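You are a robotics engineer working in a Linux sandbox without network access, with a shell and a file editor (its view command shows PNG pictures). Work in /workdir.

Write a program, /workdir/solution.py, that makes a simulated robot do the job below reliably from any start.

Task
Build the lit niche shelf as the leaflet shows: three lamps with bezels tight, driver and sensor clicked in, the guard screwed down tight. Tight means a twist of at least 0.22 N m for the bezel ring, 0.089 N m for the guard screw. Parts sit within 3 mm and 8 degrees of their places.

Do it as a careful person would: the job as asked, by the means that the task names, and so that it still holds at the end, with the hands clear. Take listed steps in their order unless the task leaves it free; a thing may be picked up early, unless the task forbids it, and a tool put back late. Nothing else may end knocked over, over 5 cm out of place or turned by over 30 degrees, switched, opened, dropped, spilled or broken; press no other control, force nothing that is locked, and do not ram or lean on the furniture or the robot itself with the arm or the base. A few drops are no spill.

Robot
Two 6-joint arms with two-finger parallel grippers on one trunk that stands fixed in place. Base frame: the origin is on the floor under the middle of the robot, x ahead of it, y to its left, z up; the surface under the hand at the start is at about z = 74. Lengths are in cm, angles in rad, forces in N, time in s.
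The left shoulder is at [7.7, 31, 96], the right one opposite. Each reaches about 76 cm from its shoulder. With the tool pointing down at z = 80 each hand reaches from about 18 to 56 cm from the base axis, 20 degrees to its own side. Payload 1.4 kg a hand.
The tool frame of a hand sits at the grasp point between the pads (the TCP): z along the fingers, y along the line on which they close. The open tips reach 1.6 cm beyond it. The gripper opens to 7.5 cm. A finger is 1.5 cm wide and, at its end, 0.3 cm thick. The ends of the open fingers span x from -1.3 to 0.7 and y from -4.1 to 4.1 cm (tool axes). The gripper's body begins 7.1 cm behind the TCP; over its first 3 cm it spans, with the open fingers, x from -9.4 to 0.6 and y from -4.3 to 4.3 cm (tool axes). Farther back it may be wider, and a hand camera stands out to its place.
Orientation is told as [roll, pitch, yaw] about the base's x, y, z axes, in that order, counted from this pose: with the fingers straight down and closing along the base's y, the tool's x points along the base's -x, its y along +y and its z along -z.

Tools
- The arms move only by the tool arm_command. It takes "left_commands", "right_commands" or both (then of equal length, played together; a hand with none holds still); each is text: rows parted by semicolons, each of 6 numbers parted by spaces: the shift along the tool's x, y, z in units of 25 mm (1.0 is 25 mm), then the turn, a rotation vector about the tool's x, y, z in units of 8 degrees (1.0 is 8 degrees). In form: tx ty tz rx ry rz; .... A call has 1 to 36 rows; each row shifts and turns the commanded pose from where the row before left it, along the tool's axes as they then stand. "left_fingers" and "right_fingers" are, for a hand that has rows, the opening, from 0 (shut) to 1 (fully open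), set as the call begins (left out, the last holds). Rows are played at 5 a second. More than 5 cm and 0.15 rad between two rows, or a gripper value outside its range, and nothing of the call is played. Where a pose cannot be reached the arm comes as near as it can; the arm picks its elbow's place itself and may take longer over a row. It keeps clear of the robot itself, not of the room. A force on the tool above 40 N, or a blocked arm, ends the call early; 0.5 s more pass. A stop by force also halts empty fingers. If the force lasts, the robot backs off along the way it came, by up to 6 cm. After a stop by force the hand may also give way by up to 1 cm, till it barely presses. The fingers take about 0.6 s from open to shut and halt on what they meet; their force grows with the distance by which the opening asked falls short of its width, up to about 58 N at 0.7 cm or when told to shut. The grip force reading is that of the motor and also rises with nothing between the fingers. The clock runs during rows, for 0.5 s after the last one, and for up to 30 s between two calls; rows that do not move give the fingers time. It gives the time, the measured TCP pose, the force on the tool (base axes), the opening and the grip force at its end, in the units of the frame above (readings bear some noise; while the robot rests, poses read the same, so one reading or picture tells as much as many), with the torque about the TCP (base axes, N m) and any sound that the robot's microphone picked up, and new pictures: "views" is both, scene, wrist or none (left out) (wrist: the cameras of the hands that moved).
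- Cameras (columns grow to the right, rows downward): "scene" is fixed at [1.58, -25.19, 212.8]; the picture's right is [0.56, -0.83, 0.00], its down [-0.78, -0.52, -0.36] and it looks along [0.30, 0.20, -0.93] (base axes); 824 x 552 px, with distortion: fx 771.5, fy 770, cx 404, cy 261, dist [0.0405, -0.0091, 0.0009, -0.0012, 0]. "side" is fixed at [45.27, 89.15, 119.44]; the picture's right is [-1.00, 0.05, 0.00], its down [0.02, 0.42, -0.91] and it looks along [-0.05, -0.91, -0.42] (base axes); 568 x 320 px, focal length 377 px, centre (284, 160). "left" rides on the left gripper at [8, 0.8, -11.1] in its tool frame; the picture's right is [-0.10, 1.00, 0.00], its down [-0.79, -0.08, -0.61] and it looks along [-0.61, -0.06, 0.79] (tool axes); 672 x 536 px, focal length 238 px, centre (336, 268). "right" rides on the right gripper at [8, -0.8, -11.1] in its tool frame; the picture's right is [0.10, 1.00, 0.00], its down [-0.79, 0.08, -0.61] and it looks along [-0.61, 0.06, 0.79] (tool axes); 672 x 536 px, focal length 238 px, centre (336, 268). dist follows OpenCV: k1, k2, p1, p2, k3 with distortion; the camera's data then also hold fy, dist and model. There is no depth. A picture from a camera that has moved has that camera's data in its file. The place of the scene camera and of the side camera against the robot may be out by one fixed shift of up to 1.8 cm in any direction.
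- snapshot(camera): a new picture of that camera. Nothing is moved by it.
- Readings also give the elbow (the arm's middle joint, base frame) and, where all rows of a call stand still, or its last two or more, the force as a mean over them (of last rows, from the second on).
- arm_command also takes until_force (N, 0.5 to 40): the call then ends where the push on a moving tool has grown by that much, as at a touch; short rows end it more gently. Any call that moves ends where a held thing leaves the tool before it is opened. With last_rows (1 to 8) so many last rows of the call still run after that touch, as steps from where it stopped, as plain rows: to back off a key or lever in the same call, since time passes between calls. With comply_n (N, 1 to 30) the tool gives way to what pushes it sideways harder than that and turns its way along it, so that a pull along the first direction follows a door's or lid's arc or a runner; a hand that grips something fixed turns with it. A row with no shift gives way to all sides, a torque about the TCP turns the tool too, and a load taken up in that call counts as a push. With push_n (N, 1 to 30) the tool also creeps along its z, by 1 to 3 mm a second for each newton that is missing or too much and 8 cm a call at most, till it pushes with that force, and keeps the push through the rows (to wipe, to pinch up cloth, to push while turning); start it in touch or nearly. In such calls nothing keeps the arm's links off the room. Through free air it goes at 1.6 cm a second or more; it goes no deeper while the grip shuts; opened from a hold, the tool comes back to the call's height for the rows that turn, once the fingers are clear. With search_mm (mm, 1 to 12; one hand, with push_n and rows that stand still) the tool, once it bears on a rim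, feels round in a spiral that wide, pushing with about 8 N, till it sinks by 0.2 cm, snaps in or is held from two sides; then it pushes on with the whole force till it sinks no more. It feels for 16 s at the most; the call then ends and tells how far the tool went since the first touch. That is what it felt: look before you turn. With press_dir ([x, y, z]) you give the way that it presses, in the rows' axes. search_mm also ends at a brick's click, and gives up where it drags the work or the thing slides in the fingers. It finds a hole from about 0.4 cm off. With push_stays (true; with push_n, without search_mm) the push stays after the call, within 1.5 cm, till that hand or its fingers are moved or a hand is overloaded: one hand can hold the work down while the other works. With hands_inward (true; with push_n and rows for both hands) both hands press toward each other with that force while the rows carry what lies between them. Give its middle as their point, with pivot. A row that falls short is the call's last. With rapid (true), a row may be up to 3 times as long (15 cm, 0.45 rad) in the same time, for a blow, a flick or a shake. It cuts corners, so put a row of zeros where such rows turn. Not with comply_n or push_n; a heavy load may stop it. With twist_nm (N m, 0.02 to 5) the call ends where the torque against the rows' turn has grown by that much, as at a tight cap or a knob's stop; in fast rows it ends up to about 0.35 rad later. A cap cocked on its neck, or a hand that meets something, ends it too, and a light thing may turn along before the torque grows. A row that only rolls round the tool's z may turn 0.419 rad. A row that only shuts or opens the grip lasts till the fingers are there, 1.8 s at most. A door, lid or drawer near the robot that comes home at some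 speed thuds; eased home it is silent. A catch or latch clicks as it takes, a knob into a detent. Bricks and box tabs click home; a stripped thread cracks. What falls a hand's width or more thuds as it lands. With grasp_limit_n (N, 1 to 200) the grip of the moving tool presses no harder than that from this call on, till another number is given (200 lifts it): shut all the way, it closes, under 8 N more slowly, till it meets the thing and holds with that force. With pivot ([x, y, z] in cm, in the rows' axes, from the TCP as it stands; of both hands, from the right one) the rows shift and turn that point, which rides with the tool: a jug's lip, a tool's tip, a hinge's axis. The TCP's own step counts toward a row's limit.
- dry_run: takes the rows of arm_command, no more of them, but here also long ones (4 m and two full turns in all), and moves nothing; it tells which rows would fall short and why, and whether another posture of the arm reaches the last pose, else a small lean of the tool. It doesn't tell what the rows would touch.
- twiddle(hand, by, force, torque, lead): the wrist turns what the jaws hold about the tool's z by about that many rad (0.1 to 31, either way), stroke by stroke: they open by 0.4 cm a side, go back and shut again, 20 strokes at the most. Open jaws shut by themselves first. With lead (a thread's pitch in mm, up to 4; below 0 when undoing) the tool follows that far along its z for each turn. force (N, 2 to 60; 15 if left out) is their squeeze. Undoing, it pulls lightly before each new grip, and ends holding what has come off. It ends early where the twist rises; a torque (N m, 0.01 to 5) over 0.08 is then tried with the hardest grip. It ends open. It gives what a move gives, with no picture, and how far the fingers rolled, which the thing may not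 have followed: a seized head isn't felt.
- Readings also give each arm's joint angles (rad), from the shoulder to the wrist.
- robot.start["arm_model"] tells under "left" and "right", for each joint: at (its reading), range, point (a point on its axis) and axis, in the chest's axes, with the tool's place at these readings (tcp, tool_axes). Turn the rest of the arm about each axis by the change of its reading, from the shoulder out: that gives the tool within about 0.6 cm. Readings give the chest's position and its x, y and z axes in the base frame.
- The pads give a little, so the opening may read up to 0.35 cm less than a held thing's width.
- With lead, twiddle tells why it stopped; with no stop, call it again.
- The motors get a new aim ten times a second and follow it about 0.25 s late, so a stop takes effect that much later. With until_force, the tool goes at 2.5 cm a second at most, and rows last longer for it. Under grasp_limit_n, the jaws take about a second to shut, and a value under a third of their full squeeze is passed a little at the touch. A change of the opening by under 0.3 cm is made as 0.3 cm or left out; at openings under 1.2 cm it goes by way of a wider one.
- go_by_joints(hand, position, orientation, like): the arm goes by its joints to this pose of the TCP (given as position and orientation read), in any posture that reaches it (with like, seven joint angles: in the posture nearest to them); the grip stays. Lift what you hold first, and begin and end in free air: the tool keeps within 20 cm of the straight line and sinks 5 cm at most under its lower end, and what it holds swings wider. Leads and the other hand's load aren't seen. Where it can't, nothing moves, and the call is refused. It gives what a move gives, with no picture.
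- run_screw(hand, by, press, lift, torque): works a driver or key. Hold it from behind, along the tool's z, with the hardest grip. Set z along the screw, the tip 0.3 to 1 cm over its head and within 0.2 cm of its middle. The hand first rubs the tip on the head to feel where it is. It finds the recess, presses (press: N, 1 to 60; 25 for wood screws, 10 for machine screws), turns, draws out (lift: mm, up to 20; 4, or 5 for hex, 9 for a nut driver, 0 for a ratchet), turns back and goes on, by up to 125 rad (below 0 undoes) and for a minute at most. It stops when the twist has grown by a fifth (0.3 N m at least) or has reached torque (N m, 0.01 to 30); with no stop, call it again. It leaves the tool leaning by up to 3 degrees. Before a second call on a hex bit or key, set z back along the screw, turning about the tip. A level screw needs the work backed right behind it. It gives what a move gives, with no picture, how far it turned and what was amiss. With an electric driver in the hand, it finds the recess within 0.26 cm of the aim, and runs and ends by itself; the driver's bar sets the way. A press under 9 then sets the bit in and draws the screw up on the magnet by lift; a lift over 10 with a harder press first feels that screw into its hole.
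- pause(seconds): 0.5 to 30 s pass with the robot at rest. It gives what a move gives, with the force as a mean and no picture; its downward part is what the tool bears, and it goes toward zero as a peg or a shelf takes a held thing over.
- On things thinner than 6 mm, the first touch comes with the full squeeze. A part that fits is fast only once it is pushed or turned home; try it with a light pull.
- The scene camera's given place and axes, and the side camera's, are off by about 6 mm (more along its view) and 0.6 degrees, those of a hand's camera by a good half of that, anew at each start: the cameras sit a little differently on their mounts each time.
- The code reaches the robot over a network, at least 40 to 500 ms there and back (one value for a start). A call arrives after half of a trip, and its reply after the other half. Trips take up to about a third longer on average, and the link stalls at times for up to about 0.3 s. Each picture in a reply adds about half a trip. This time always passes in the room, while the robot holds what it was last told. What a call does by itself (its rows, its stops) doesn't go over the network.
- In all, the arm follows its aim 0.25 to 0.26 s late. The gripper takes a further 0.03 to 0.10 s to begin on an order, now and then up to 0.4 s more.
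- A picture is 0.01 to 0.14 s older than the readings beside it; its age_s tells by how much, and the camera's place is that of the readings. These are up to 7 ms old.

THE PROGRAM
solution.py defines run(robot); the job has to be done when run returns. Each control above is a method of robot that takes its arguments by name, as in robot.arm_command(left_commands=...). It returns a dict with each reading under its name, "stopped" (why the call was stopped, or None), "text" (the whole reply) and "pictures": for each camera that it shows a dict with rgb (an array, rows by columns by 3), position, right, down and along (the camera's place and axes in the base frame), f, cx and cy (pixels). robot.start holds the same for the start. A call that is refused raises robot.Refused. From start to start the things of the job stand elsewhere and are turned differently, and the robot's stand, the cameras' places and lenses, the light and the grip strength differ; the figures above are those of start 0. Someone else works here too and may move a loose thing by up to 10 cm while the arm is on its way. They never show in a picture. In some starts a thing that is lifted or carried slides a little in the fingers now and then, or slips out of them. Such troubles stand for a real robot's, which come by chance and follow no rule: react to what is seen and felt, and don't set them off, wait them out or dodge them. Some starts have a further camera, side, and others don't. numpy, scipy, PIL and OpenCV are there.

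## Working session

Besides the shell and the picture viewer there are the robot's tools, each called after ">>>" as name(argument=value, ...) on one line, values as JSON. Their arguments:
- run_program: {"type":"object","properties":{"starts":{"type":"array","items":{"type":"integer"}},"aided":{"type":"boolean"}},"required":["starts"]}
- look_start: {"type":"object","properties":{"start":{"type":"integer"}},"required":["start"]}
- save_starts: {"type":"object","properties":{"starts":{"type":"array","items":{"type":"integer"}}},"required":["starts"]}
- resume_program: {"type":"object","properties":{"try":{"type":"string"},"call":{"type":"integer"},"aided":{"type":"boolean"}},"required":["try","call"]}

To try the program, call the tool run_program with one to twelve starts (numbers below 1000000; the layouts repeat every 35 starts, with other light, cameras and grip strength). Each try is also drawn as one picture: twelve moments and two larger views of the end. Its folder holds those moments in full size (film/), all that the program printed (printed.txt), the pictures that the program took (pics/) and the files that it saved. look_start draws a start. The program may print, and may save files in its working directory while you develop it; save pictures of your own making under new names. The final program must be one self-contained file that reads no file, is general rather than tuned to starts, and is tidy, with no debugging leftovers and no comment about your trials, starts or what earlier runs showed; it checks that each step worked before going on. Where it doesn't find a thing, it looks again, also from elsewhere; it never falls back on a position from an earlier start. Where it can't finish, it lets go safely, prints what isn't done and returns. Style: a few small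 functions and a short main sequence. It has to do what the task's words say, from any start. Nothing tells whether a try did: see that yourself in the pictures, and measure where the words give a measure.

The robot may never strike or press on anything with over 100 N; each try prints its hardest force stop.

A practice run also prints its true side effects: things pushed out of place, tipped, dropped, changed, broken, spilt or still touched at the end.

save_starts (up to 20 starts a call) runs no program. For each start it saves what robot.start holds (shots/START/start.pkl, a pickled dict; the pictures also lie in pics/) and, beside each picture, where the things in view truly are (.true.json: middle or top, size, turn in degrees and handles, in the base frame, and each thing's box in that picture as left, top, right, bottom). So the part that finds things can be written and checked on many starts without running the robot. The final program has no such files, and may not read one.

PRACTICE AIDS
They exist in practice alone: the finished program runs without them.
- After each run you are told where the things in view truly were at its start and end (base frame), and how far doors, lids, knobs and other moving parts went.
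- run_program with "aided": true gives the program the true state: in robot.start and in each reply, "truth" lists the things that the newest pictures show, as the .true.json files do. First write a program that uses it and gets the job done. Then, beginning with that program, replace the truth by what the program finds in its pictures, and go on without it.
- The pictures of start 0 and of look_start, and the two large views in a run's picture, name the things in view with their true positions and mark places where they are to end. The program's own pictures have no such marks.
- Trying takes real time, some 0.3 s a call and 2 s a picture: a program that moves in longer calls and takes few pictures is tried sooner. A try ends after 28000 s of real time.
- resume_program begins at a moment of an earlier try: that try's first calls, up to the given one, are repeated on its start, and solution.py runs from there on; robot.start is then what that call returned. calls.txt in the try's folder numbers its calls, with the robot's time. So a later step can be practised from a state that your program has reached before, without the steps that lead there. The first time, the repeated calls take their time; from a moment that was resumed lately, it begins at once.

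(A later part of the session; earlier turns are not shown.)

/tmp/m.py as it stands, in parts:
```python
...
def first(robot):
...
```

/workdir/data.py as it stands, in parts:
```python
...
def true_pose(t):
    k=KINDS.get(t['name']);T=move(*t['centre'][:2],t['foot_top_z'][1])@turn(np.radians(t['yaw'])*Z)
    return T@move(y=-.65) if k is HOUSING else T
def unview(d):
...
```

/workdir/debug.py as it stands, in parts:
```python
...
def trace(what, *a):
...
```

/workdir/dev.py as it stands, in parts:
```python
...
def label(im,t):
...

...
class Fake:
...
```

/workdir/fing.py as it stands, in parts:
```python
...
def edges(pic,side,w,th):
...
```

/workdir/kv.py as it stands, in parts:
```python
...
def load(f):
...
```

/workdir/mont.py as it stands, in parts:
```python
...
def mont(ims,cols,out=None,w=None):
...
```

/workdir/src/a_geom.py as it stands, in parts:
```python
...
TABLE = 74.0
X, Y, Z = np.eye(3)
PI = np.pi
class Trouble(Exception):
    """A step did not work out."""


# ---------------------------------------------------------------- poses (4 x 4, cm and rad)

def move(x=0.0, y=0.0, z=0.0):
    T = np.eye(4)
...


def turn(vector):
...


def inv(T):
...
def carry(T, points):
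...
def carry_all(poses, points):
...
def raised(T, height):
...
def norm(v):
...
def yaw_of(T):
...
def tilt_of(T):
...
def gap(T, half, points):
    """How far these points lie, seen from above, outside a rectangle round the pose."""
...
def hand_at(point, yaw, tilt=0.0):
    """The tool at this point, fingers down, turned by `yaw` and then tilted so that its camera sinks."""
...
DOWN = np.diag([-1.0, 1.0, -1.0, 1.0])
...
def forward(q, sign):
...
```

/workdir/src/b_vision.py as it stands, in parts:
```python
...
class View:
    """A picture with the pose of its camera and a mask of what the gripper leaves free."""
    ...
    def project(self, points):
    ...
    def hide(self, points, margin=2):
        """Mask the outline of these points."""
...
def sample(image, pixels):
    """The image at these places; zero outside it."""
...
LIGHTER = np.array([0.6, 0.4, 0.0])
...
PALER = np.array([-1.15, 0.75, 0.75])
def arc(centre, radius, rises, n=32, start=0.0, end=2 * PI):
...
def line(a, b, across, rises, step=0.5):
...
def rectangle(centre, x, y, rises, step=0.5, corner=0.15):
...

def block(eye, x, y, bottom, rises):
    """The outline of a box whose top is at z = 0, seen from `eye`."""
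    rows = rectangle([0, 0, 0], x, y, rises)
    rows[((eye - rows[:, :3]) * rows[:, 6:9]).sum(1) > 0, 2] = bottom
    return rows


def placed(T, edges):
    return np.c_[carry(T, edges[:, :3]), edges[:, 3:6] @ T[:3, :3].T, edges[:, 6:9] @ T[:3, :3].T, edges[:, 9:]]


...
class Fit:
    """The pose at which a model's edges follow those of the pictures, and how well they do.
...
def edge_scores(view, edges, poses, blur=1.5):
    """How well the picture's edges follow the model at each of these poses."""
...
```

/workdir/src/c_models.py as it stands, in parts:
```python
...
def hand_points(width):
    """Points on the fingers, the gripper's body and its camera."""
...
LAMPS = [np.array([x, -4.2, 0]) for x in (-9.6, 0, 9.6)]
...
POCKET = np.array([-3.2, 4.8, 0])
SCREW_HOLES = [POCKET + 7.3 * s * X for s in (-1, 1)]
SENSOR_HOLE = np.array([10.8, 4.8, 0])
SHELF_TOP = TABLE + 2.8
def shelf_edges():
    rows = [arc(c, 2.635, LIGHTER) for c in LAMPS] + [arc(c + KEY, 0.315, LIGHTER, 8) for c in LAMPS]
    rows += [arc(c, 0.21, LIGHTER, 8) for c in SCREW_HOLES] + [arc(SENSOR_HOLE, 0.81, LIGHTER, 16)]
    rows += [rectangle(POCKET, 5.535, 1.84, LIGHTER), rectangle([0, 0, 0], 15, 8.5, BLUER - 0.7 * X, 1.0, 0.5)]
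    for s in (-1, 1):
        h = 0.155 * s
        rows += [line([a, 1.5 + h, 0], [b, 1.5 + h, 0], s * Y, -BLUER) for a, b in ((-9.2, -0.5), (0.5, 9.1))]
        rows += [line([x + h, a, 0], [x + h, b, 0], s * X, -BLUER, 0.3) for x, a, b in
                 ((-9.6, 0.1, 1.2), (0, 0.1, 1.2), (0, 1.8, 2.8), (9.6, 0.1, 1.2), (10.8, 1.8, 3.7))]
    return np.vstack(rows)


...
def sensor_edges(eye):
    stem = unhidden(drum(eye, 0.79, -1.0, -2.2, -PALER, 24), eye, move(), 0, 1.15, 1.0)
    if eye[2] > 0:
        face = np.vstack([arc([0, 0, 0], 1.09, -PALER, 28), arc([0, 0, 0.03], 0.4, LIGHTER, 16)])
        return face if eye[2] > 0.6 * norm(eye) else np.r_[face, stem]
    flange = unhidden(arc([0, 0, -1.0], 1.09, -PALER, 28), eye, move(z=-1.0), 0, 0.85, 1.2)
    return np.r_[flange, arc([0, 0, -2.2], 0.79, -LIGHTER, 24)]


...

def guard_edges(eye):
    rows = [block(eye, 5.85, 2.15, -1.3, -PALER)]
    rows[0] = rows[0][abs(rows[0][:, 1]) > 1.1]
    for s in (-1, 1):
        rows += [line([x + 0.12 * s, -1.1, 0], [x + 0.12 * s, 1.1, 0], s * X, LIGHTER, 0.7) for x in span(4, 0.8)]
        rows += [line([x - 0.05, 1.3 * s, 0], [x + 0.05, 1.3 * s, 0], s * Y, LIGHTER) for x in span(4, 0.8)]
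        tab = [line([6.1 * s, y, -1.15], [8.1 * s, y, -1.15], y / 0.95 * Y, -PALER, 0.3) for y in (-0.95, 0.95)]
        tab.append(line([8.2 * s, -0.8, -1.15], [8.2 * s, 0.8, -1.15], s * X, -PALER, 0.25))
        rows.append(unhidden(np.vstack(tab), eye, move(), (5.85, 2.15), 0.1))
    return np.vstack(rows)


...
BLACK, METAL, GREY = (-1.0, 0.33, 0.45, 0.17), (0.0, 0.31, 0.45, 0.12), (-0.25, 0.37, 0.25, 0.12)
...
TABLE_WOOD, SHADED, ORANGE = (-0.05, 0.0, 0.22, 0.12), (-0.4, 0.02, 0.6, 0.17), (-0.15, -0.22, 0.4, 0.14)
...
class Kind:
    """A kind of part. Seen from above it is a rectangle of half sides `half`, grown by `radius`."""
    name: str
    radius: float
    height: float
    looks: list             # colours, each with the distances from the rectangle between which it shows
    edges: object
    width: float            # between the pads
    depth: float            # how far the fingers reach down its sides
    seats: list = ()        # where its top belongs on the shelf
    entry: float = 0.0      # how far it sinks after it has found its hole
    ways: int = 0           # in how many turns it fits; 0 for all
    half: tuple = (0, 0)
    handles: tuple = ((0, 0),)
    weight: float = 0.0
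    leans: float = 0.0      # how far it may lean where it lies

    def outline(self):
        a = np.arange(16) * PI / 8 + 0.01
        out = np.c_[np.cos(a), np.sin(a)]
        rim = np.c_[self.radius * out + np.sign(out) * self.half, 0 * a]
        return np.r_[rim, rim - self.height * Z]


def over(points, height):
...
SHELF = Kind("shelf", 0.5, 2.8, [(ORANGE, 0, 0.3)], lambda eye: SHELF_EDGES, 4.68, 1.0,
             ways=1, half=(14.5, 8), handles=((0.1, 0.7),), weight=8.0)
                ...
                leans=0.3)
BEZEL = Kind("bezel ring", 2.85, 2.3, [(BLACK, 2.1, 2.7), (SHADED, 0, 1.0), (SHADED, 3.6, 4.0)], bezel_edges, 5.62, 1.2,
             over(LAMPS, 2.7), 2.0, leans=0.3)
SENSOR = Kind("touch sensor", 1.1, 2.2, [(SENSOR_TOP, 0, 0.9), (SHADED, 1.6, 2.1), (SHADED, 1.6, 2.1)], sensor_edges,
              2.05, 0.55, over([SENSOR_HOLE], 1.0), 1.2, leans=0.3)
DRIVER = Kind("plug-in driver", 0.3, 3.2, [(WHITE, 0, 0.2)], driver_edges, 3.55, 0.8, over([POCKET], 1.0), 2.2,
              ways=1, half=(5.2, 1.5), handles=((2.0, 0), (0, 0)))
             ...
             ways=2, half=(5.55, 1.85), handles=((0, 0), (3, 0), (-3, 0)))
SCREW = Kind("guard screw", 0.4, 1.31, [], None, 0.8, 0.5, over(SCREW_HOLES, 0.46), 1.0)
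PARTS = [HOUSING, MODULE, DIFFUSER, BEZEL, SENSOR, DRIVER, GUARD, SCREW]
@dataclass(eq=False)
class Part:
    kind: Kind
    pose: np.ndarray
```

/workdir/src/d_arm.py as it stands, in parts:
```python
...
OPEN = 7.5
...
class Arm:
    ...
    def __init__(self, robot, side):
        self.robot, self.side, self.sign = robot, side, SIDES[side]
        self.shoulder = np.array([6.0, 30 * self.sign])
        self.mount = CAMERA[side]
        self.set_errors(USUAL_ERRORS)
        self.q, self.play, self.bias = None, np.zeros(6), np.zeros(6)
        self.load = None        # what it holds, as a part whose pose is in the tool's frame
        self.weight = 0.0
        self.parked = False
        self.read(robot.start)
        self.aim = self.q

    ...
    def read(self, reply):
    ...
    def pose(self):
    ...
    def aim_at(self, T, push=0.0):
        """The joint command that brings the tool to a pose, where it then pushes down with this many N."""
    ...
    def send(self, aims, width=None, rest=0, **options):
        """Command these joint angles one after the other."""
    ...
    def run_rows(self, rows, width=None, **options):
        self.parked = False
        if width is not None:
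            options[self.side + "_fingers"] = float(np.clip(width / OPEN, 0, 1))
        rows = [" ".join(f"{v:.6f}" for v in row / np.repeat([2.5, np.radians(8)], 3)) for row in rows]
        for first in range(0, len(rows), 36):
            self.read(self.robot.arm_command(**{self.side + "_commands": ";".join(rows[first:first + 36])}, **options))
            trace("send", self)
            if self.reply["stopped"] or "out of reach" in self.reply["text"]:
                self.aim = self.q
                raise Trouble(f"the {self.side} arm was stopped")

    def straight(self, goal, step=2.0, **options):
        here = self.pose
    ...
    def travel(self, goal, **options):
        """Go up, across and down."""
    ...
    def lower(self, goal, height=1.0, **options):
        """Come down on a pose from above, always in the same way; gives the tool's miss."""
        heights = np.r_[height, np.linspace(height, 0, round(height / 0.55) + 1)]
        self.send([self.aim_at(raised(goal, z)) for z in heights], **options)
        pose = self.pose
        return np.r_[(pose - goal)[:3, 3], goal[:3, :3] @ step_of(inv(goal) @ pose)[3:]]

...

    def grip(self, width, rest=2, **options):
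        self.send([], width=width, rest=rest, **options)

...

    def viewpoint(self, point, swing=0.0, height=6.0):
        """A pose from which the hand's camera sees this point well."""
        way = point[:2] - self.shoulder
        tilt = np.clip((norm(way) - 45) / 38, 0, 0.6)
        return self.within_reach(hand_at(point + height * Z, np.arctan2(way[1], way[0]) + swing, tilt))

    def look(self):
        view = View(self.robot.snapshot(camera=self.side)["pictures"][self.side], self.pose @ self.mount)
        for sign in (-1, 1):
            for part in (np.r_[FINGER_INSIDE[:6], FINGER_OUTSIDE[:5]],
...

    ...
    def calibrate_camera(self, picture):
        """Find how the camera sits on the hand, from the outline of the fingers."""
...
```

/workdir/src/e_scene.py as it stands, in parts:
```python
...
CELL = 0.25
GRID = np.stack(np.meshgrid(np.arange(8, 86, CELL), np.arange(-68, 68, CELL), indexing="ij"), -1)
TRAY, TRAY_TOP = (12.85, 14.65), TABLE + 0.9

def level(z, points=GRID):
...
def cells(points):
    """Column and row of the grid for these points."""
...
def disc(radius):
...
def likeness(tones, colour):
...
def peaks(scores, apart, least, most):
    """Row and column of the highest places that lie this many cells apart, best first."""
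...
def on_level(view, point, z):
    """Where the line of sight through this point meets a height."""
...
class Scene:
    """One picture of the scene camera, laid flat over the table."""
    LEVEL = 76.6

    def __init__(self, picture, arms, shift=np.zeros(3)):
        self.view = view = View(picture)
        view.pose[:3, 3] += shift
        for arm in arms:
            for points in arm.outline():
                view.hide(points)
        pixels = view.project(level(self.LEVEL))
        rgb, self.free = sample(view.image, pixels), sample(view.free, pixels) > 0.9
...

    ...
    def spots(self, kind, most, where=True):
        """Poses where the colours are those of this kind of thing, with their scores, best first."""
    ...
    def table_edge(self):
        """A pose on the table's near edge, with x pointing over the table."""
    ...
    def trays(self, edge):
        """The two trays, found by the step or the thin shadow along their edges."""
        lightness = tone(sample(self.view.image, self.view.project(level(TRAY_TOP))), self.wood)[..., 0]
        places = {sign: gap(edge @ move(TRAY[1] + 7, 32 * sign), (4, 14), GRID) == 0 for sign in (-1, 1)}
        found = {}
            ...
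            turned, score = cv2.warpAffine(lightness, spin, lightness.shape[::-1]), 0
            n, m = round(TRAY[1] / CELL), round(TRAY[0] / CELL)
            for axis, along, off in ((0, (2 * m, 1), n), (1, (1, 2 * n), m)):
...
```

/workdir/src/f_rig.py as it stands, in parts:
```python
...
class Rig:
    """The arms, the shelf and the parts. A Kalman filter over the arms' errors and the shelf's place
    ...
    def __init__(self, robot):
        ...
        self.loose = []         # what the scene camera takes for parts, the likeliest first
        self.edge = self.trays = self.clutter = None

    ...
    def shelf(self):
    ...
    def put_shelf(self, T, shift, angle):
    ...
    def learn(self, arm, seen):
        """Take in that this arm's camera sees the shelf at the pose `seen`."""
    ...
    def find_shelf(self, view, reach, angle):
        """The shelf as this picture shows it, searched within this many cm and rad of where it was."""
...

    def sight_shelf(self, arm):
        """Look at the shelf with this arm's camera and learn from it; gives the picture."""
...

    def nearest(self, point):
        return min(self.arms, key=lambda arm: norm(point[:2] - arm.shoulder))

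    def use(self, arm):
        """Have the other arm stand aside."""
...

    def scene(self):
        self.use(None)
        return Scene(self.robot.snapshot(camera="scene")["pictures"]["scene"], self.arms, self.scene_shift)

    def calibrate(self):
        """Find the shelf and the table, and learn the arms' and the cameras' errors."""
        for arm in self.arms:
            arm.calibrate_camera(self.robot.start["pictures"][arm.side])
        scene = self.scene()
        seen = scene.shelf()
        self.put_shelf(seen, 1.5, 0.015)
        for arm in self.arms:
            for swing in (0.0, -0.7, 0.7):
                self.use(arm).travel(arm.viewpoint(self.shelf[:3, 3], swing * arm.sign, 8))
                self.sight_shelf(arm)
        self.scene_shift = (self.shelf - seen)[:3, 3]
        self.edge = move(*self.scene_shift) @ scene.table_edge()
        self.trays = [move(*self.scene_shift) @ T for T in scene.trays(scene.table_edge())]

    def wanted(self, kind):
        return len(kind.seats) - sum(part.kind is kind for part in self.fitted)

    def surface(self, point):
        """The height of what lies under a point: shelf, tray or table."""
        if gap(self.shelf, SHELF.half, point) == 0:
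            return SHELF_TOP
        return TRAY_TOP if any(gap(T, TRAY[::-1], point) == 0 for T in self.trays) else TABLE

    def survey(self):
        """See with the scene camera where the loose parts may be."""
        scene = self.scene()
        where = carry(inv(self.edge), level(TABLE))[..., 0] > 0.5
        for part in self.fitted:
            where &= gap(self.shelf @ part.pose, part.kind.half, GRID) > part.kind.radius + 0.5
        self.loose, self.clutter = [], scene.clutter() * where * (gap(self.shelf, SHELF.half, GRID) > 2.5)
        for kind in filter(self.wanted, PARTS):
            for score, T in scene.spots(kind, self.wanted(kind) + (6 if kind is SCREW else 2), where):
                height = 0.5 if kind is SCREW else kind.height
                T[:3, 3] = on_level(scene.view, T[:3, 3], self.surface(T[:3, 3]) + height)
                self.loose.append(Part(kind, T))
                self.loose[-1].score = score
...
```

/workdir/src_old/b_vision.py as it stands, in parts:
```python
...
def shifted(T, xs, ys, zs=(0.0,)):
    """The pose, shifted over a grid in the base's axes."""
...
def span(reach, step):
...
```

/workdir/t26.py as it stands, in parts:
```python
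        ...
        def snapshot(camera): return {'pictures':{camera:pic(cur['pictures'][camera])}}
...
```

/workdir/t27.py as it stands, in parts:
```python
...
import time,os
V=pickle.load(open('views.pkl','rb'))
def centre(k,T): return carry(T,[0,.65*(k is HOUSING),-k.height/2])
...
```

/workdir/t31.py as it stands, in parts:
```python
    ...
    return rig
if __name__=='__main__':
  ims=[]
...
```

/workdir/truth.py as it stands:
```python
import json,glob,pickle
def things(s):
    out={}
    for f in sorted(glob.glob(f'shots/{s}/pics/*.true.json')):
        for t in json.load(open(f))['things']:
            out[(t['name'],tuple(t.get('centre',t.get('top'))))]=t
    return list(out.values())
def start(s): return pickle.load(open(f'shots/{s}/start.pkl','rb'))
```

View /workdir/v/a.png

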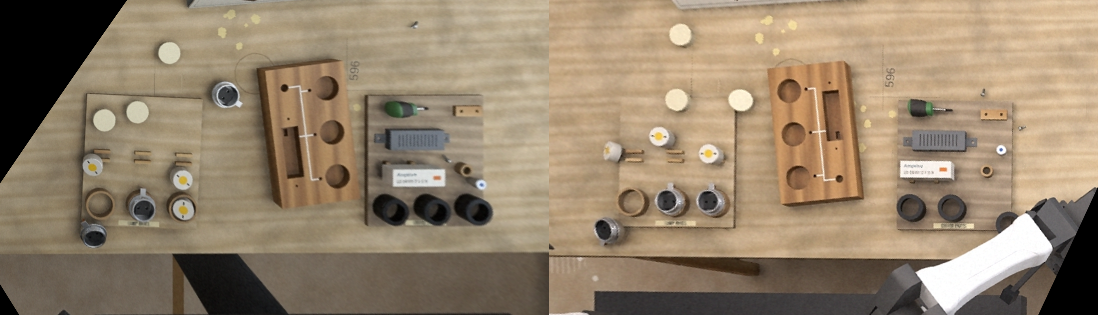

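```bash
cd /workdir && python3 - <<'E'
p='/workdir/src/c_models.py';s=open(p).read()
s=s.replace("[(BLACK, 2.1, 2.7), (SHADED, 0, 1.0), (SHADED, 3.6, 4.0)]","[(BLACK, 2.0, 2.7), (SHADED, 3.6, 4.2)]")
a=s.index("def guard_edges(");b=s.index("    for s in (-1, 1):\n        rows += [line([x + 0.12")
s=s[:a]+'''def guard_edges(eye):
    top = rectangle([0, 0, 0], 5.85, 2.12, -PALER)
    top = top[abs(top[:, 1]) > 1.1]
    wall = ((eye - top[:, :3]) * top[:, 6:9]).sum(1) > 2
    foot = placed(move(z=-1.3), top[wall])
    top[wall, 9:], foot[:, 9:] = -LIGHTER, LIGHTER
    rows = [top, foot]
'''+s[b:]
s=s.replace("""    leans: float = 0.0      # how far it may lean where it lies
""","""    leans: float = 0.0      # how far it may lean where it lies
    lying: tuple = None     # the height of its top's middle and its tilt when it lies on its side
""")
s=s.replace("1.2, leans=0.3)\nDRIVER","1.2, leans=0.3, lying=(1.2, 1.45))\nDRIVER").replace("None, 0.8, 0.5, over(SCREW_HOLES, 0.46), 1.0)","None, 0.8, 0.155, over(SCREW_HOLES, 0.46), 1.0,\n             lying=(0.45, 1.38))")
open(p,'w').write(s)
p='/workdir/src/b_vision.py';s=open(p).read()
a=s.index("def block(");b=s.index("def placed(")
s=s[:a]+s[b:]
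open(p,'w').write(s)
E
cat > src/g_parts.py <<'E'


# ---------------------------------------------------------------- parts in the hands' pictures

def leanings(most):
    """Upright, and leaning to all sides by up to this angle."""
    rings = np.linspace(0, most, round(most / 0.27) + 1)[1:]
    return [move()] + [turn(t * np.array([np.cos(a), np.sin(a), 0])) for t in rings for a in np.arange(8) * PI / 4]


def on_side(kind, yaws):
    """Turns of a part that lies on its side."""
    return [turn(a * Z) @ turn(kind.lying[1] * Y) for a in yaws]


def levelled(T):
    """The pose with its z upright, or straight down if it is nearer to that."""
    up = T[:3, 2] * np.sign(T[2, 2])
    return move(*T[:3, 3]) @ turn(np.cross(up, Z)) @ move(*-T[:3, 3]) @ T


def refit(views, kind, T, shift=0.5):
    """The fit of a part that lies near this pose; level, unless the pictures speak against it."""
    lean, spin = 0.02 + kind.leans / 3, 0.2 if kind.ways else 1e-4
    fit = Fit(views, kind.edges, T, [shift] * 3 + [lean, lean, spin], (4, 3, 2, 2))
    if abs(fit.pose[2, 2]) < 0.975:
        return fit
    flat = Fit(views, kind.edges, levelled(fit.pose), [shift] * 3 + [0.006, 0.006, spin], (3, 2, 2))
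    return flat if flat.score > 0.85 * fit.score else fit


def search_part(view, kind, near, reach=2.0):
    """The best fit of a part within reach of a pose."""
    near = move(*near[:3, 3]) @ turn(yaw_of(near) * Z)
    turns = leanings(kind.leans)
    if any(kind.half):
        turns = [turn((a + b) * Z) for a in (0, PI) for b in span(0.1, 0.1)]
    elif kind is SENSOR:
        turns += [move(z=-kind.height) @ turn(PI * X)] + [move(z=-1) @ R for R in on_side(kind, span(2.9, 0.48))]
    starts = []
    for R in turns:
        poses = shifted(near @ R, span(reach, 0.2), span(reach, 0.2), span(1, 1))
        scores = edge_scores(view, kind.edges(carry(inv(near @ R), view.eye))[::2], poses, 2.0)
        starts.append((scores.max(), poses[np.argmax(scores)]))
    fits = []
    for _, T in sorted(starts, key=lambda each: -each[0])[:5]:
        T = refit([view], kind, T).pose
        if kind.ways and not any(kind.half):
            poses = [T @ turn(a * Z) for a in np.arange(0, 2 * PI / kind.ways, 0.08)]
            T = max(poses, key=lambda T: edge_scores(view, kind.edges(carry(inv(T), view.eye)), T, 1.0))
        fits.append(refit([view], kind, T))
    return max(fits, key=lambda fit: fit.score)


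def metal(view):
    """How much each pixel differs from the wood around it as bare steel does."""
    rgb = view.rgb.copy()
    rgb[view.free == 0] = np.median(rgb[view.free > 0], 0)
    over_wood = np.log((view.rgb + np.float32(8)) / (cv2.medianBlur(rgb, 41) + np.float32(8)))
    bluer, lighter = over_wood[..., 2] - over_wood[..., 0], over_wood[..., 1]
    return np.clip(np.maximum(bluer / 0.2, (abs(lighter + 0.1) - 0.3) / 0.5), 0, 1)


def screw_scores(view, shine, poses, length):
    """How well a screw's outline fits at these poses, which are all turned alike."""
    T = poses[len(poses) // 2]
    middle, mask = view.project(carry(T, -0.4 * Z)), np.zeros((64, 64), np.uint8)
    for rings in (((0.3, 0), (0.4, 0.12), (0.4, 0.31)), ((0.2, 0.31), (0.2, length))):
        points = np.vstack([arc(-z * Z, r, Z, 16)[:, :3] for r, z in rings])
        hull = cv2.convexHull((16 * (view.project(carry(T, points)) - middle + 32)).astype(np.int32))
        cv2.fillConvexPoly(mask, hull, 255, cv2.LINE_AA, 4)
    away = cv2.distanceTransform((mask < 170).astype(np.uint8), cv2.DIST_L2, 3)
    offsets = np.argwhere(away < 4.5)[:, ::-1] - 32
    inside, sector = away[away < 4.5] == 0, (np.arctan2(*offsets.T) % (2 * PI) // (PI / 3))
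    zones = np.array([inside] + [~inside & (sector == k) for k in range(6)], np.float32).T
    pixels = view.project(carry_all(poses, -0.4 * Z[None])) + offsets
    free = sample(view.free, pixels)
    means = (sample(shine, pixels) * free) @ zones / np.maximum(free @ zones, 0.5 * zones.sum(0) + 1e-6)
    return means[:, 0] - 0.7 * means[:, 1:].mean(1) - 0.4 * means[:, 1:].max(1)


def search_screw(views, options):
    """Score and pose of the best of these options: each is a stack of poses, with the length that shows."""
    shines, best = [metal(view) for view in views], (-9, None)
    for poses, length in options:
        scores = np.mean([screw_scores(view, shine, poses, length) for view, shine in zip(views, shines)], 0)
        best = max(best, (scores.max(), poses[np.argmax(scores)]), key=lambda each: each[0])
    return best
E
cat > t32.py <<'E'
from data import *
import time
V=pickle.load(open('views.pkl','rb'));ims=[]
def screw_overlay(v,T,t,size=24):
    u=v.project(carry(T,-.4*Z)).astype(int);c=np.pad(v.rgb,((size,size),(size,size),(0,0)))[u[1]:u[1]+2*size,u[0]:u[0]+2*size,::-1];k=60/size
    im=cv2.resize(c,None,fx=k,fy=k,interpolation=cv2.INTER_CUBIC)
    for r,z in ((.4,.15),(.2,1.31)):
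        cv2.polylines(im,[((v.project(carry(T,arc(-z*Z,r,Z,16)[:,:3]))-u+size+.5)*k*16).astype(np.int32)],True,(0,255,0),1,cv2.LINE_AA,4)
    return label(im,t)
if __name__=='__main__':
  for s in V:
    for i,(vd,name,T,side,ap) in enumerate(V[s]['views']):
        if name=='guard screw':
            v=unview(vd);t0=time.time();g=span(2.4,.1)
            opts=[(shifted(T@R,g,g),1.31) for R in on_side(SCREW,np.arange(24)*PI/12)]+[(shifted(raised(T,.9),g,g),.85)]
            sc,P=search_screw([v],opts);ims.append((sc,screw_overlay(v,P,f'{s}/{i} {sc:.2f}')))
  mont([i for _,i in sorted(ims,key=lambda e:-e[0])],10,'v/a.png');print(time.time()-t0)
E
python3 t32.py; OMP_NUM_THREADS=1 python3 t27.py | cut -c1-170
```

```text
1.512376308441162
lamp housing 34 / 35 share min 0.78 med 0.87 mean [-0.05  0.01 -0.06] sd [0.18 0.13 0.12] yaw 0.5 tilt 0.8 t 1.8 scene off [1.21 1.95 0.76]
    (3, 9) 0.46 [ 50.6  -14.08   0.48] yaw -139 tilt 16 true 0
light module 31 / 36 share min 0.90 med 0.98 mean [-0.03  0.02  0.05] sd [0.17 0.12 0.11] yaw 0.5 tilt 0.7 t 1.5 scene off [1.3  2.04 0.99]
    (13, 3) 0.28 [ -4.39 -54.81  -0.21] yaw 39 tilt 7 true 0
    (20, 9) 0.99 [-2.07 -0.49 -1.39] yaw -0 tilt -0 true 18
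    (20, 12) 0.83 [0.86 0.63 0.32] yaw -1 tilt -1 true 20
    (31, 5) 0.25 [ -2.44 -51.36  -1.13] yaw -82 tilt 0 true 0
    (8, 5) 0.24 [-15.02 -43.31   0.55] yaw -37 tilt 18 true 0
diffuser 31 / 34 share min 0.86 med 0.97 mean [-0.03  0.03  0.04] sd [0.18 0.1  0.11] yaw 0.0 tilt 0.2 t 0.3 scene off [0.95 1.37 0.52]
    (20, 11) 0.19 [-0.85  0.84  0.17] yaw 0 tilt 16 true 0
    (7, 11) 0.98 [-1.   -0.24 -1.52] yaw 0 tilt 3 true 0
    (7, 17) 1.0 [-0.08 -0.36 -0.74] yaw 0 tilt 0 true 0
bezel ring 29 / 36 share min 0.77 med 0.95 mean [ 0.02 -0.09 -0.2 ] sd [0.12 0.14 0.09] yaw 0.0 tilt 0.5 t 0.4 scene off [1.65 2.1  0.59]
    (15, 6) 0.28 [18.53  1.49  1.1 ] yaw 0 tilt 16 true 0
    (15, 7) 0.27 [15.31  5.49  0.62] yaw 0 tilt 22 true 0
    (15, 18) 0.36 [-6.89 66.15  0.78] yaw 0 tilt 29 true 0
    (20, 13) 0.16 [-14.29  66.44  -1.07] yaw 0 tilt 14 true 0
    (22, 6) 0.21 [2.59 3.65 1.38] yaw 0 tilt 19 true 0
    (31, 8) 0.17 [-0.82 -4.34 -1.09] yaw 0 tilt 15 true 0
    (8, 8) 0.88 [ 0.81  0.15 -0.05] yaw 0 tilt 0 true 0
touch sensor 2 / 12 share min 0.82 med 0.89 mean [-0.03 -0.21 -0.48] sd [0.   0.02 0.25] yaw 0.0 tilt 0.1 t 0.5 scene off [1.29 0.37 0.73]
    (13, 5) 0.86 [ 0.68  0.23 -1.24] yaw 0 tilt 0 true 0
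    (15, 0) 0.93 [ 0.09 -0.33 -1.19] yaw 0 tilt 0 true 0
    (20, 0) 0.95 [-0.06 -0.51 -0.61] yaw 0 tilt -7 true 180
    (22, 0) 0.91 [ 0.08 -0.05 -0.67] yaw 0 tilt -7 true 180
    (24, 0) 0.84 [ 0.45 -0.07 -1.14] yaw 0 tilt 0 true 0
    (3, 0) 0.8 [ 0.64 -0.29 -1.04] yaw 0 tilt 0 true 0
    (31, 1) 0.89 [ 0.44 -0.06 -1.17] yaw 0 tilt 0 true 0
    (5, 1) 0.93 [-0.29 -0.1   0.29] yaw 0 tilt 10 true 0
    (7, 0) 0.91 [-0.22 -0.08 -0.65] yaw 0 tilt -7 true 180
    (8, 2) 0.98 [-0.43  0.2   0.38] yaw 0 tilt 11 true 0
plug-in driver 12 / 12 share min 0.90 med 0.92 mean [-0.19 -0.16  0.14] sd [0.12 0.15 0.08] yaw 0.3 tilt 0.2 t 0.3 scene off [1.24 2.08 0.44]
driver guard 11 / 12 share min 0.87 med 0.90 mean [-0.08 -0.08 -0.04] sd [0.09 0.12 0.09] yaw 0.3 tilt 0.2 t 0.7 scene off [1.09 1.9  0.2 ]
    (15, 4) 0.88 [-1.39 -0.1  -0.85] yaw 0 tilt 1 true 0
```

```bash
cd /workdir && python3 t32.py
```

```text
1.4583663940429688
```

View /workdir/v/a.png

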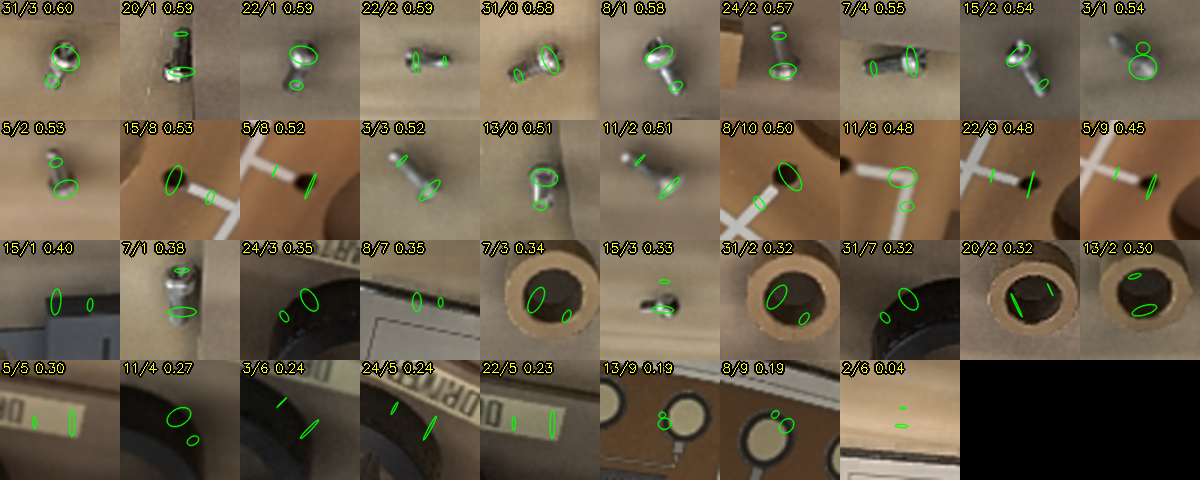

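```bash
cd /workdir && cat > t33.py <<'E'
from data import *
import dev
V=pickle.load(open('views.pkl','rb'))
print({tuple(t['size']) for s in range(35) for t in things(s) if 'screw' in t['name']})
good=[(31,3),(22,1),(22,2),(31,0),(8,1),(24,2),(7,4),(15,2),(3,1),(5,2),(3,3),(13,0),(11,2)]
res=[]
for s,i in good:
    vd,name,T,side,ap=V[s]['views'][i];v=unview(vd);g=span(2.4,.15)
    sc,P=search_screw([v],[(shifted(T@R,g,g),1.4) for R in on_side(SCREW,np.arange(24)*PI/12)]);g=span(.3,.04)
    res.append([search_screw([v],[(shifted(move(*P[:3,3])@turn(a*Z)@move(*-P[:3,3])@P,g,g),L) for a in span(.15,.075)])[0] for L in (1.2,1.31,1.4,1.5,1.6,1.7)])
print(np.mean(res,0),np.argmax(res,1))
# sensor
S=[(s,unview(vd),T) for s in V for vd,n,T,*_ in V[s]['views'] if n=='touch sensor' and s not in(7,20,22)]
P=[search_part(v,SENSOR,T).pose for s,v,T in S]
for r,z,d in ((1.09,0,.4),(1.03,0,.37),(1.0,0,.37),(1.03,-.05,.37),(1.03,.05,.37),(1.03,0,.35),(1.03,0,.39)):
    E=np.vstack([arc([0,0,z],r,-PALER,28),arc([0,0,.03],d,LIGHTER,16)]);o=[]
    for (s,v,T),p in zip(S,P):
        t=[t for t in things(s) if t['name']=='touch sensor'][0];G=levelled(p);G[:3,3]=on_level(v,p[:3,3],t['foot_top_z'][1])
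        f=Fit([v],lambda e:E,G,[.5]*3+[.006,.006,1e-4],(3,2,2));f2=Fit([v],lambda e:E,G,[.5]*3+[.2,.2,1e-4],(3,2,2))
        o.append([f.pose[2,3]-G[2,3],f.score,f2.score,np.degrees(tilt_of(f2.pose))])
    print(r,z,d,np.mean(o,0),np.std(o,0)[0].round(2))
E
python3 t33.py
```

```text
set()
[0.552 0.582 0.6   0.609 0.61  0.598] [3 2 4 2 3 4 3 4 4 3 3 0 5]
1.09 0 0.4 [-0.53  29.591 32.888  8.165] 0.28
1.03 0 0.37 [-0.081 30.767 32.668  4.456] 0.08
1.0 0 0.37 [ 0.163 30.659 31.882  2.649] 0.07
1.03 -0.05 0.37 [ 0.037 30.565 32.061  3.297] 0.11
1.03 0.05 0.37 [-0.12  30.009 32.063  4.953] 0.09
1.03 0 0.35 [ 0.099 30.477 32.301  4.099] 0.08
1.03 0 0.39 [-0.239 30.434 32.491  5.134] 0.08
```

```bash
cd /workdir && python3 - <<'E'
p='/workdir/src/c_models.py';s=open(p).read()
s=s.replace("[arc([0, 0, 0], 1.09, -PALER, 28), arc([0, 0, 0.03], 0.4, LIGHTER, 16)]","[arc([0, 0, -0.02], 1.02, -PALER, 28), arc([0, 0, 0.03], 0.37, LIGHTER, 16)]")
s=s.replace("arc([0, 0, -1.0], 1.09, -PALER, 28)","arc([0, 0, -1.0], 1.05, -PALER, 28)").replace("0.79, -","0.76, -").replace("0.79, -1.0","0.76, -1.0")
s=s.replace("""    entry: float = 0.0      # how far it sinks after it has found its hole
""","""    entry: float = 0.0      # how far over its seat it meets the rim of its hole
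    short: float = 0.0      # how far over its seat it stays till it is pressed or turned home
""")
s=s.replace("over(LAMPS, 2.7), 2.0, leans","over(LAMPS, 2.7), 2.0, 0.45, leans").replace("over([SENSOR_HOLE], 1.0), 1.2, leans","over([SENSOR_HOLE], 1.0), 1.2, 0.4, leans").replace("over([POCKET], 1.0), 2.2,","over([POCKET], 1.0), 2.2, 0.5,").replace("over(SCREW_HOLES, 0.46), 1.0,","over(SCREW_HOLES, 0.46), 1.0, 0.75,")
s=s.replace("""class Part:
    kind: Kind
    pose: np.ndarray
""","""class Part:
    kind: Kind
    pose: np.ndarray

    @property
    def middle(self):
        return carry(self.pose, -self.kind.height / 2 * Z)

    def distance(self, points):
        \"\"\"How far these points lie outside it, seen from above.\"\"\"
        centre = move(*self.middle) @ turn(yaw_of(self.pose) * Z)
        return np.maximum(gap(centre, self.kind.half, points) - self.kind.radius, 0)
""")
open(p,'w').write(s)

p='/workdir/src/g_parts.py';s=open(p).read()
s=s.replace("(mask < 170)","(mask < 70)")
open(p,'w').write(s)

p='/workdir/src/d_arm.py';s=open(p).read()
s=s.replace("""        view = View(self.robot.snapshot(camera=self.side)["pictures"][self.side], self.pose @ self.mount)
""","""        self.send([], rest=1, views="wrist")
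        view = View(self.reply["pictures"][self.side], self.pose @ self.mount)
""")
s=s.replace("""        self.parked = False
        self.read(robot.start)""","""        self.parked = self.clicked = False
        self.read(robot.start)""")
s=s.replace("""            trace("send", self)
            if self.reply["stopped"] or "out of reach" in self.reply["text"]:
                self.aim = self.q
                raise Trouble(f"the {self.side} arm was stopped")
""","""            trace("send", self)
            self.clicked |= "snap" in self.reply["text"] or "click" in self.reply["text"]
            if self.reply["stopped"] or "out of reach" in self.reply["text"]:
                self.aim = self.q
                raise Stopped(f"the {self.side} arm was stopped: {self.reply['stopped']}")
""")
s=s.replace("""        self.send([self.aim_at(raised(goal, z)) for z in heights], **options)
""","""        self.send([self.aim_at(raised(goal, z)) for z in heights], rest=1, **options)
""")
a=s.index("    def grip(");b=s.index("    def viewpoint")
s=s[:a]+'''    def open(self, width):
        self.send([], width=width, rest=2)

    def shut(self, force):
        """Close the fingers gently, then squeeze with this many N."""
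        self.send([], width=0, rest=4, grasp_limit_n=min(force, 12))
        for more in (0, 3, -3, 150):
            if self.squeeze > min(0.8 * force, 40) or self.width < 0.3:
                break
            self.send([], width=0, rest=2, grasp_limit_n=force + more)

    def jump(self, goal):
        """Go to a pose by the joints, which also makes the commanded pose known again after a stop."""
        self.bias = np.zeros(6)
        aim = self.aim_at(goal)
        told = forward(aim, self.sign)
        angles = Rotation.from_matrix((told @ DOWN)[:3, :3]).as_euler("xyz")
        self.read(self.robot.go_by_joints(hand=self.side, position=told[:3, 3].tolist(), orientation=angles.tolist()))
        self.aim = aim

    def park(self):
        """Go out of the scene camera's way."""
        if not self.parked:
            goal = hand_at([22, 50 * self.sign, 92], 0.8 * self.sign)
            if self.pose[2, 3] < 90:
                self.travel(raised(goal, -1))
            self.jump(goal)
            self.parked = True

'''+s[b:]
open(p,'w').write(s)

p='/workdir/src/a_geom.py';s=open(p).read()
s=s.replace('''    """A step did not work out."""
''','''    """A step did not work out."""


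class Stopped(Trouble):
    """A move ended early."""
''')
open(p,'w').write(s)

p='/workdir/src/e_scene.py';s=open(p).read()
s=s.replace("TRAY, TRAY_TOP = (12.85, 14.65)","TRAY, TRAY_TOP = (14.65, 12.85)").replace("move(TRAY[1] + 7","move(TRAY[0] + 7").replace("n, m = round(TRAY[1] / CELL), round(TRAY[0] / CELL)","n, m = round(TRAY[0] / CELL), round(TRAY[1] / CELL)")
s=s.replace('''    """One picture of the scene camera, laid flat over the table."""''','''    """One picture, laid flat over the table."""''')
s=s.replace('''    def __init__(self, picture, arms, shift=np.zeros(3)):
        self.view = view = View(picture)
        view.pose[:3, 3] += shift
        for arm in arms:
            for points in arm.outline():
                view.hide(points)
''','''    def __init__(self, view):
        self.view = view
''')
open(p,'w').write(s)

p='/workdir/src/f_rig.py';s=open(p).read()
a=s.index("    def sight_shelf");b=s.index("    def nearest")
s=s[:a]+'''    def sight_shelf(self, arm, view):
        """Learn from this picture of the arm's camera; gives the shelf's pose as that picture shows it."""
        if arm.load:
            view.hide(carry(arm.pose @ arm.load.pose, arm.load.kind.outline()), 4)
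        for reach, angle in ((1.2, 0.03), (3, 0.12)):
            fit = self.find_shelf(view, reach, angle)
            trace("shelf", reach, fit.count, round(fit.share, 2))
            if fit.share > 0.55 and fit.count > 60:
                relative = inv(arm.pose) @ fit.pose
                self.learn(arm, fit.pose)
                view.pose = arm.pose @ arm.mount
                return arm.pose @ relative
        raise Trouble("the shelf is not where it was")

'''+s[b:]
a=s.index("    def scene(self)")
s=s[:a]+'''    def scene(self):
        self.use(None)
        view = View(self.robot.snapshot(camera="scene")["pictures"]["scene"])
        view.pose[:3, 3] += self.scene_shift
        for arm in self.arms:
            for points in arm.outline():
                view.hide(points)
        return Scene(view)

    def study_shelf(self, swings=(0.0, -0.7, 0.7)):
        for arm in self.arms:
            for swing in swings:
                self.use(arm).travel(arm.viewpoint(self.shelf[:3, 3], swing * arm.sign, 8), width=OPEN)
                self.sight_shelf(arm, arm.look())

    def calibrate(self):
        """Find the shelf and the table, and learn the arms' and the cameras' errors."""
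        for arm in self.arms:
            arm.calibrate_camera(self.robot.start["pictures"][arm.side])
        scene = self.scene()
        seen, edge = scene.shelf(), scene.table_edge()
        self.put_shelf(seen, 1.5, 0.015)
        self.study_shelf()
        self.scene_shift = (self.shelf - seen)[:3, 3]
        self.edge, *self.trays = [move(*self.scene_shift) @ T for T in [edge] + scene.trays(edge)]

    def wanted(self, kind):
        return len(kind.seats) - sum(part.kind is kind for part in self.fitted)

    def on_shelf(self):
        return [Part(SHELF, self.shelf)] + [Part(part.kind, self.shelf @ part.pose) for part in self.fitted]

    def surface(self, point):
        """The height of what lies under a point: shelf, tray or table."""
        if gap(self.shelf, SHELF.half, point) == 0:
            return SHELF_TOP
        return TRAY_TOP if any(gap(T, TRAY, point) == 0 for T in self.trays) else TABLE

    def sweep(self):
        """The table as the hands' cameras show it from above."""
        for arm in self.arms:
            for x, y in ((10, 18), (32, 18), (32, 42), (10, 42)):
                self.use(arm).travel(arm.viewpoint(carry(self.edge, [x, y * arm.sign, 0]), 0, 14), width=OPEN)
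                yield Scene(arm.look())

    def survey(self, closely=False):
        """See where the loose parts may be and what else stands on the table."""
        scene, found = self.scene(), []
        shelf, *fitted = self.on_shelf()
        where = carry(inv(self.edge), level(TABLE))[..., 0] > 0.5
        for part in fitted:
            where &= part.distance(GRID) > 0.8
        for each in self.sweep() if closely else [scene]:
            for kind in filter(self.wanted, PARTS):
                for score, T in each.spots(kind, self.wanted(kind) + (6 if kind is SCREW else 2), where):
                    height = 0.5 if kind is SCREW else kind.height
                    T[:3, 3] = on_level(each.view, T[:3, 3], self.surface(T[:3, 3]) + height)
                    found.append((score / (1 + 2 * (shelf.distance(T[:3, 3]) == 0)), Part(kind, T)))
        self.loose = []
        for _, part in sorted(found, key=lambda each: -each[0]):
            if all(other.kind is not part.kind or other.distance(part.middle) > 0.5 for other in self.loose):
                self.loose.append(part)
        self.clutter = scene.clutter() * where * (shelf.distance(GRID) > 2.5)
        self.bare = where & (likeness(scene.tones, SHADED) > 0.3) & scene.free

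    def likely(self):
        return [part for kind in PARTS for part in [p for p in self.loose if p.kind is kind][:self.wanted(kind)]]
'''
s=s.replace("self.edge = self.trays = self.clutter = None","self.strays = []        # parts that were let go somewhere and should be looked for there first\n        self.edge = self.trays = self.clutter = self.bare = None")
open(p,'w').write(s)
E
cat > src/h_plan.py <<'E'


# ---------------------------------------------------------------- choosing grasps and places

class Ground:
    """How high things stand on the table, one part left out. Their sides slope, to keep the hand off them."""
    SLOPE = 2.0

    def __init__(self, rig, without=None):
        parts, clutter = rig.likely() + rig.on_shelf(), rig.clutter.copy()
        for part in parts + [without] * bool(without):
            clutter[part.distance(GRID) < (0.5 if part.kind is SCREW else 2.2)] = 0
        clutter = cv2.morphologyEx(clutter, cv2.MORPH_OPEN, disc(0.5)) | (GRID[..., 0] < 12)
        things = [(TRAY_TOP + 3, cv2.distanceTransform(1 - clutter, cv2.DIST_L2, 3) * CELL)]
        things += [(TRAY_TOP, gap(T, TRAY, GRID)) for T in rig.trays]
        things += [(carry(part.pose, part.kind.outline())[:, 2].max(), part.distance(GRID)) for part in parts
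                   if without is None or norm(part.middle - without.middle) > 0.5 + 0.5 * without.kind.radius]
        self.height = np.max([np.maximum(top - self.SLOPE * away, TABLE) for top, away in things], 0).astype(np.float32)
        self.room = cv2.distanceTransform((rig.bare & (self.height == TABLE)).astype(np.uint8), cv2.DIST_L2, 3) * CELL

    def under(self, points):
        return np.maximum(sample(self.height, cells(points)), TABLE)

    def free_places(self, kind, near, most=16):
        """Points of the bare table with room for a part and the fingers, those next to `near` first."""
        reach = np.min([norm(GRID - [6, 30 * sign]) for sign in (-1, 1)], 0)
        good = (self.room > kind.radius + max(kind.half) + 1.5) & (reach > 22) & (reach < 47) & (GRID[..., 0] > 20)
        return [np.r_[GRID[at], TABLE] for at in peaks(good / (1 + norm(GRID - near[:2])), 5 / CELL, 0, most)]


def opening(kind):
    return min(kind.width + 1.7, OPEN)


def grasps(kind):
    """Poses of the tool in the frame of a part."""
    yaws = [0, PI] if any(kind.half) else np.arange(24) * PI / 12
    pitches = np.radians(np.arange(-132, 228, 6) if kind.lying else np.arange(-36, 49, 6))
    return np.array([hand_at([*handle, -kind.depth], yaw, pitch) @ inv(pad_point(kind, pitch))
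                     for handle in kind.handles for yaw in yaws for pitch in pitches])


def pad_point(kind, pitch):
    """The place between the pads that goes to a part's grasping depth."""
    return move(0.12, 0, 1.3) if kind.lying else move(np.clip(1.5 * pitch, -0.5, 0.5), 0, 1.55)


def likes(kind, T):
    """All poses in which a part is the same as in this one."""
    n = kind.ways or 24
    return np.array([T @ turn(2 * PI * k / n * Z) for k in range(n)])


def costs(arm, ground, poses, width, steep=0.5):
    """How bad these poses of the tool are: for their tilt, the joints' limits and what the hand would touch."""
    cost = np.full(poses.shape[:-2], np.inf)
    ok = PI - tilt_of(poses) < 0.92
    margins = arm.margins(raised(poses[ok], 1.5)) - [0, 0, 0.08, 0, 0, 0]
    ok[ok] = margins.min(-1) > 0.03
    if ok.any():
        margins, poses = margins[margins.min(-1) > 0.03], poses[ok]
        points = carry_all(poses, hand_points(width))
        deep = np.maximum((ground.under(points) - points[..., 2]).max(-1) - 0.1, 0)
        cost[ok] = (((PI - tilt_of(poses)) / steep) ** 2 + (poses[:, 2, 1] / 0.3) ** 2
                    + 3 * np.exp(-margins / 0.13).sum(-1) + np.where(deep < 1.2, (deep / 0.2) ** 2, np.inf))
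    return cost


def rests(kind, point):
    """Poses in which a part may be put down at a point."""
    yaws = np.arange(12) * PI / 6
    poses = [move(*point + kind.height * Z) @ turn(a * Z) for a in yaws] * (kind is not SCREW)
    if kind.lying:
        poses += [move(*point + kind.lying[0] * Z) @ R for R in on_side(kind, yaws)]
    if kind is SENSOR:
        poses += [T @ turn(0.28 * Y) for T in poses[12:]]
    return poses


def plan(rig, part, seat, tried=()):
    """The arm and the grasp for a part, and where to put it down first if it can't go straight to its seat.

    With `seat` None it only goes out of the way. Poses of the tool in `tried` are avoided.
    """
    kind, ground, width = part.kind, Ground(rig, part), opening(part.kind)
    if not kind.ways and abs(part.pose[2, 2]) < 0.999:
        part.pose = part.pose @ turn(np.arctan2(-part.pose[2, 1], -part.pose[2, 0]) * Z)
    holds = grasps(kind)
    again = sum(8 * (np.einsum("nij,ij->n", (part.pose @ holds)[:, :3, :3], T[:3, :3]) > 2.8) for T in tried)
    take = np.array([costs(arm, ground, part.pose @ holds, width) + again for arm in rig.arms])
    give = np.zeros_like(take)
    if seat is not None:
        ends = likes(kind, raised(rig.shelf @ seat, kind.short))[:, None] @ holds
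        give = np.array([costs(arm, ground, ends, width, 0.25).min(0) for arm in rig.arms])
    total, stages = (take + give + (np.inf if seat is None else 0))[:, None], [None]
    if total.min() > 5:
        near = np.array([30, 50 * np.sign(part.pose[1, 3])]) if seat is None else rig.shelf[:2, 3]
        stages += [T for point in ground.free_places(kind, near) for T in rests(kind, point)]
        if len(stages) > 1:
            put = np.array([costs(arm, ground, np.array(stages[1:])[:, None] @ holds, width) for arm in rig.arms])
            later = (put + give[:, None]).min((0, 2))
            total = np.concatenate([total, take[:, None] + put + later[:, None] + 4], 1)
    a, s, g = np.unravel_index(np.argmin(total), total.shape)
    trace("plan", kind.name, part.pose[:3, 3], "tilt", np.degrees(tilt_of(part.pose)).round(), rig.arms[a].side, "direct",
          total[:, 0].min().round(1), "best", total.min().round(1), "take", take[a, g].round(1), "hand tilt",
          np.degrees(PI - tilt_of(part.pose @ holds[g])).round(), None if s == 0 else stages[s][:3, 3])
    if np.isinf(total.min()):
        raise Trouble(f"no hand can take the {kind.name} where it lies")
    return rig.arms[a], holds[g], stages[s]
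E
cat > t34.py <<'E'
# layouts: edge, trays, shelf from the saved scene pictures
from data import *
L={}
for s in range(35):
    rig=Rig(Fake(s));v=View(start(s)['pictures']['scene'])
    for a in rig.arms:
        for p in a.outline(): v.hide(p)
    sc=Scene(v);e=sc.table_edge();tr=sc.trays(e);sh=true_pose([t for t in things(s) if t['name']=='niche shelf'][0])
    L[s]=dict(edge=e,trays=tr,shelf=sh)
    near=[(t['name'][-6:],t['centre'][:2]) for t in things(s) if t['name']!='niche shelf' and abs(t['centre'][1]-(tr[0][1,3]+tr[1][1,3])/2)<19 and t['centre'][0]<max(e[0,3]+7.3,32)+12]
    print(s,'edge %.0f %.0f'%(e[0,3],np.degrees(yaw_of(e))),'gap %.1f %.1f'%(tr[0][1,3]+12.85,tr[1][1,3]-12.85),'shelf',sh[:2,3].round(),np.degrees(yaw_of(sh)).round(),near)
pickle.dump(L,open('layouts.pkl','wb'))
E
python3 t34.py
```

```text
0 edge 25 0 gap -21.4 17.9 shelf [50. -1.] -8.0 []
1 edge 15 0 gap -14.7 22.1 shelf [36.  5.] -86.0 []
2 edge 21 0 gap -13.2 22.1 shelf [43.  0.] -4.0 [('module', [43.2, 23.2])]
3 edge 15 0 gap -18.6 18.1 shelf [43.  2.] -2.0 [('module', [37.2, 18.0]), ('l ring', [26.8, -15.7])]
4 edge 25 0 gap -9.9 30.1 shelf [46.  7.] 13.0 []
5 edge 32 0 gap -18.9 17.1 shelf [58. -4.] -171.0 []
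6 edge 30 0 gap -8.7 28.4 shelf [53. 12.] 2.0 []
7 edge 26 -1 gap -10.4 20.1 shelf [45. 13.] 10.0 [('l ring', [36.0, -12.0])]
8 edge 25 0 gap -16.9 18.6 shelf [46. -1.] -89.0 []
9 edge 25 0 gap -7.4 29.9 shelf [49.  6.] -5.0 []
10 edge 27 -1 gap -14.7 22.6 shelf [48.  4.] 165.0 []
11 edge 31 0 gap -18.1 17.1 shelf [56.  0.] 28.0 []
12 edge 29 0 gap -6.7 27.6 shelf [51. 11.] 152.0 []
13 edge 19 1 gap -13.2 23.1 shelf [41.  3.] -160.0 []
14 edge 19 0 gap -12.7 22.9 shelf [42.  3.] -90.0 [('module', [40.2, 23.0])]
15 edge 24 0 gap -18.6 19.1 shelf [53. -4.] 7.0 []
16 edge 14 -1 gap -13.4 25.1 shelf [34.  4.] -88.0 []
17 edge 26 0 gap -12.4 23.4 shelf [54.  5.] 42.0 []
18 edge 15 0 gap -23.6 12.4 shelf [35. -5.] -91.0 []
19 edge 31 0 gap -19.1 15.9 shelf [52.  0.] -156.0 []
20 edge 25 0 gap -8.7 17.9 shelf [48. 10.] 0.0 [('l ring', [36.2, -5.0])]
21 edge 23 0 gap -9.2 26.9 shelf [50.  8.] 14.0 [('module', [35.5, 24.9])]
22 edge 30 -1 gap -18.9 18.1 shelf [54.  0.] -164.0 []
23 edge 19 0 gap -17.4 19.1 shelf [42. -5.] 9.0 [('ousing', [33.4, 14.4])]
24 edge 28 0 gap -8.4 28.1 shelf [54. 13.] 165.0 []
25 edge 23 -7 gap -18.1 16.4 shelf [48.  2.] -90.0 []
26 edge 25 1 gap -12.9 23.4 shelf [49.  6.] -152.0 []
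27 edge 24 0 gap -9.4 26.6 shelf [53.  7.] 3.0 []
28 edge 25 1 gap -12.9 24.6 shelf [50.  6.] 17.0 []
29 edge 18 0 gap -5.4 20.1 shelf [46.  9.] -4.0 [('ousing', [34.3, 25.6]), ('l ring', [33.1, -9.9])]
30 edge 20 0 gap -16.9 11.7 shelf [48. -7.] -171.0 [('ousing', [32.3, 15.3])]
31 edge 25 -1 gap -12.9 23.4 shelf [52.  5.] -173.0 []
32 edge 21 0 gap -12.4 24.1 shelf [45.  4.] 176.0 [('module', [38.3, 20.6])]
33 edge 28 0 gap -18.4 17.4 shelf [48. -3.] 15.0 []
34 edge 30 0 gap -18.4 18.4 shelf [56. -4.] -15.0 [('module', [40.7, 14.3])]
```

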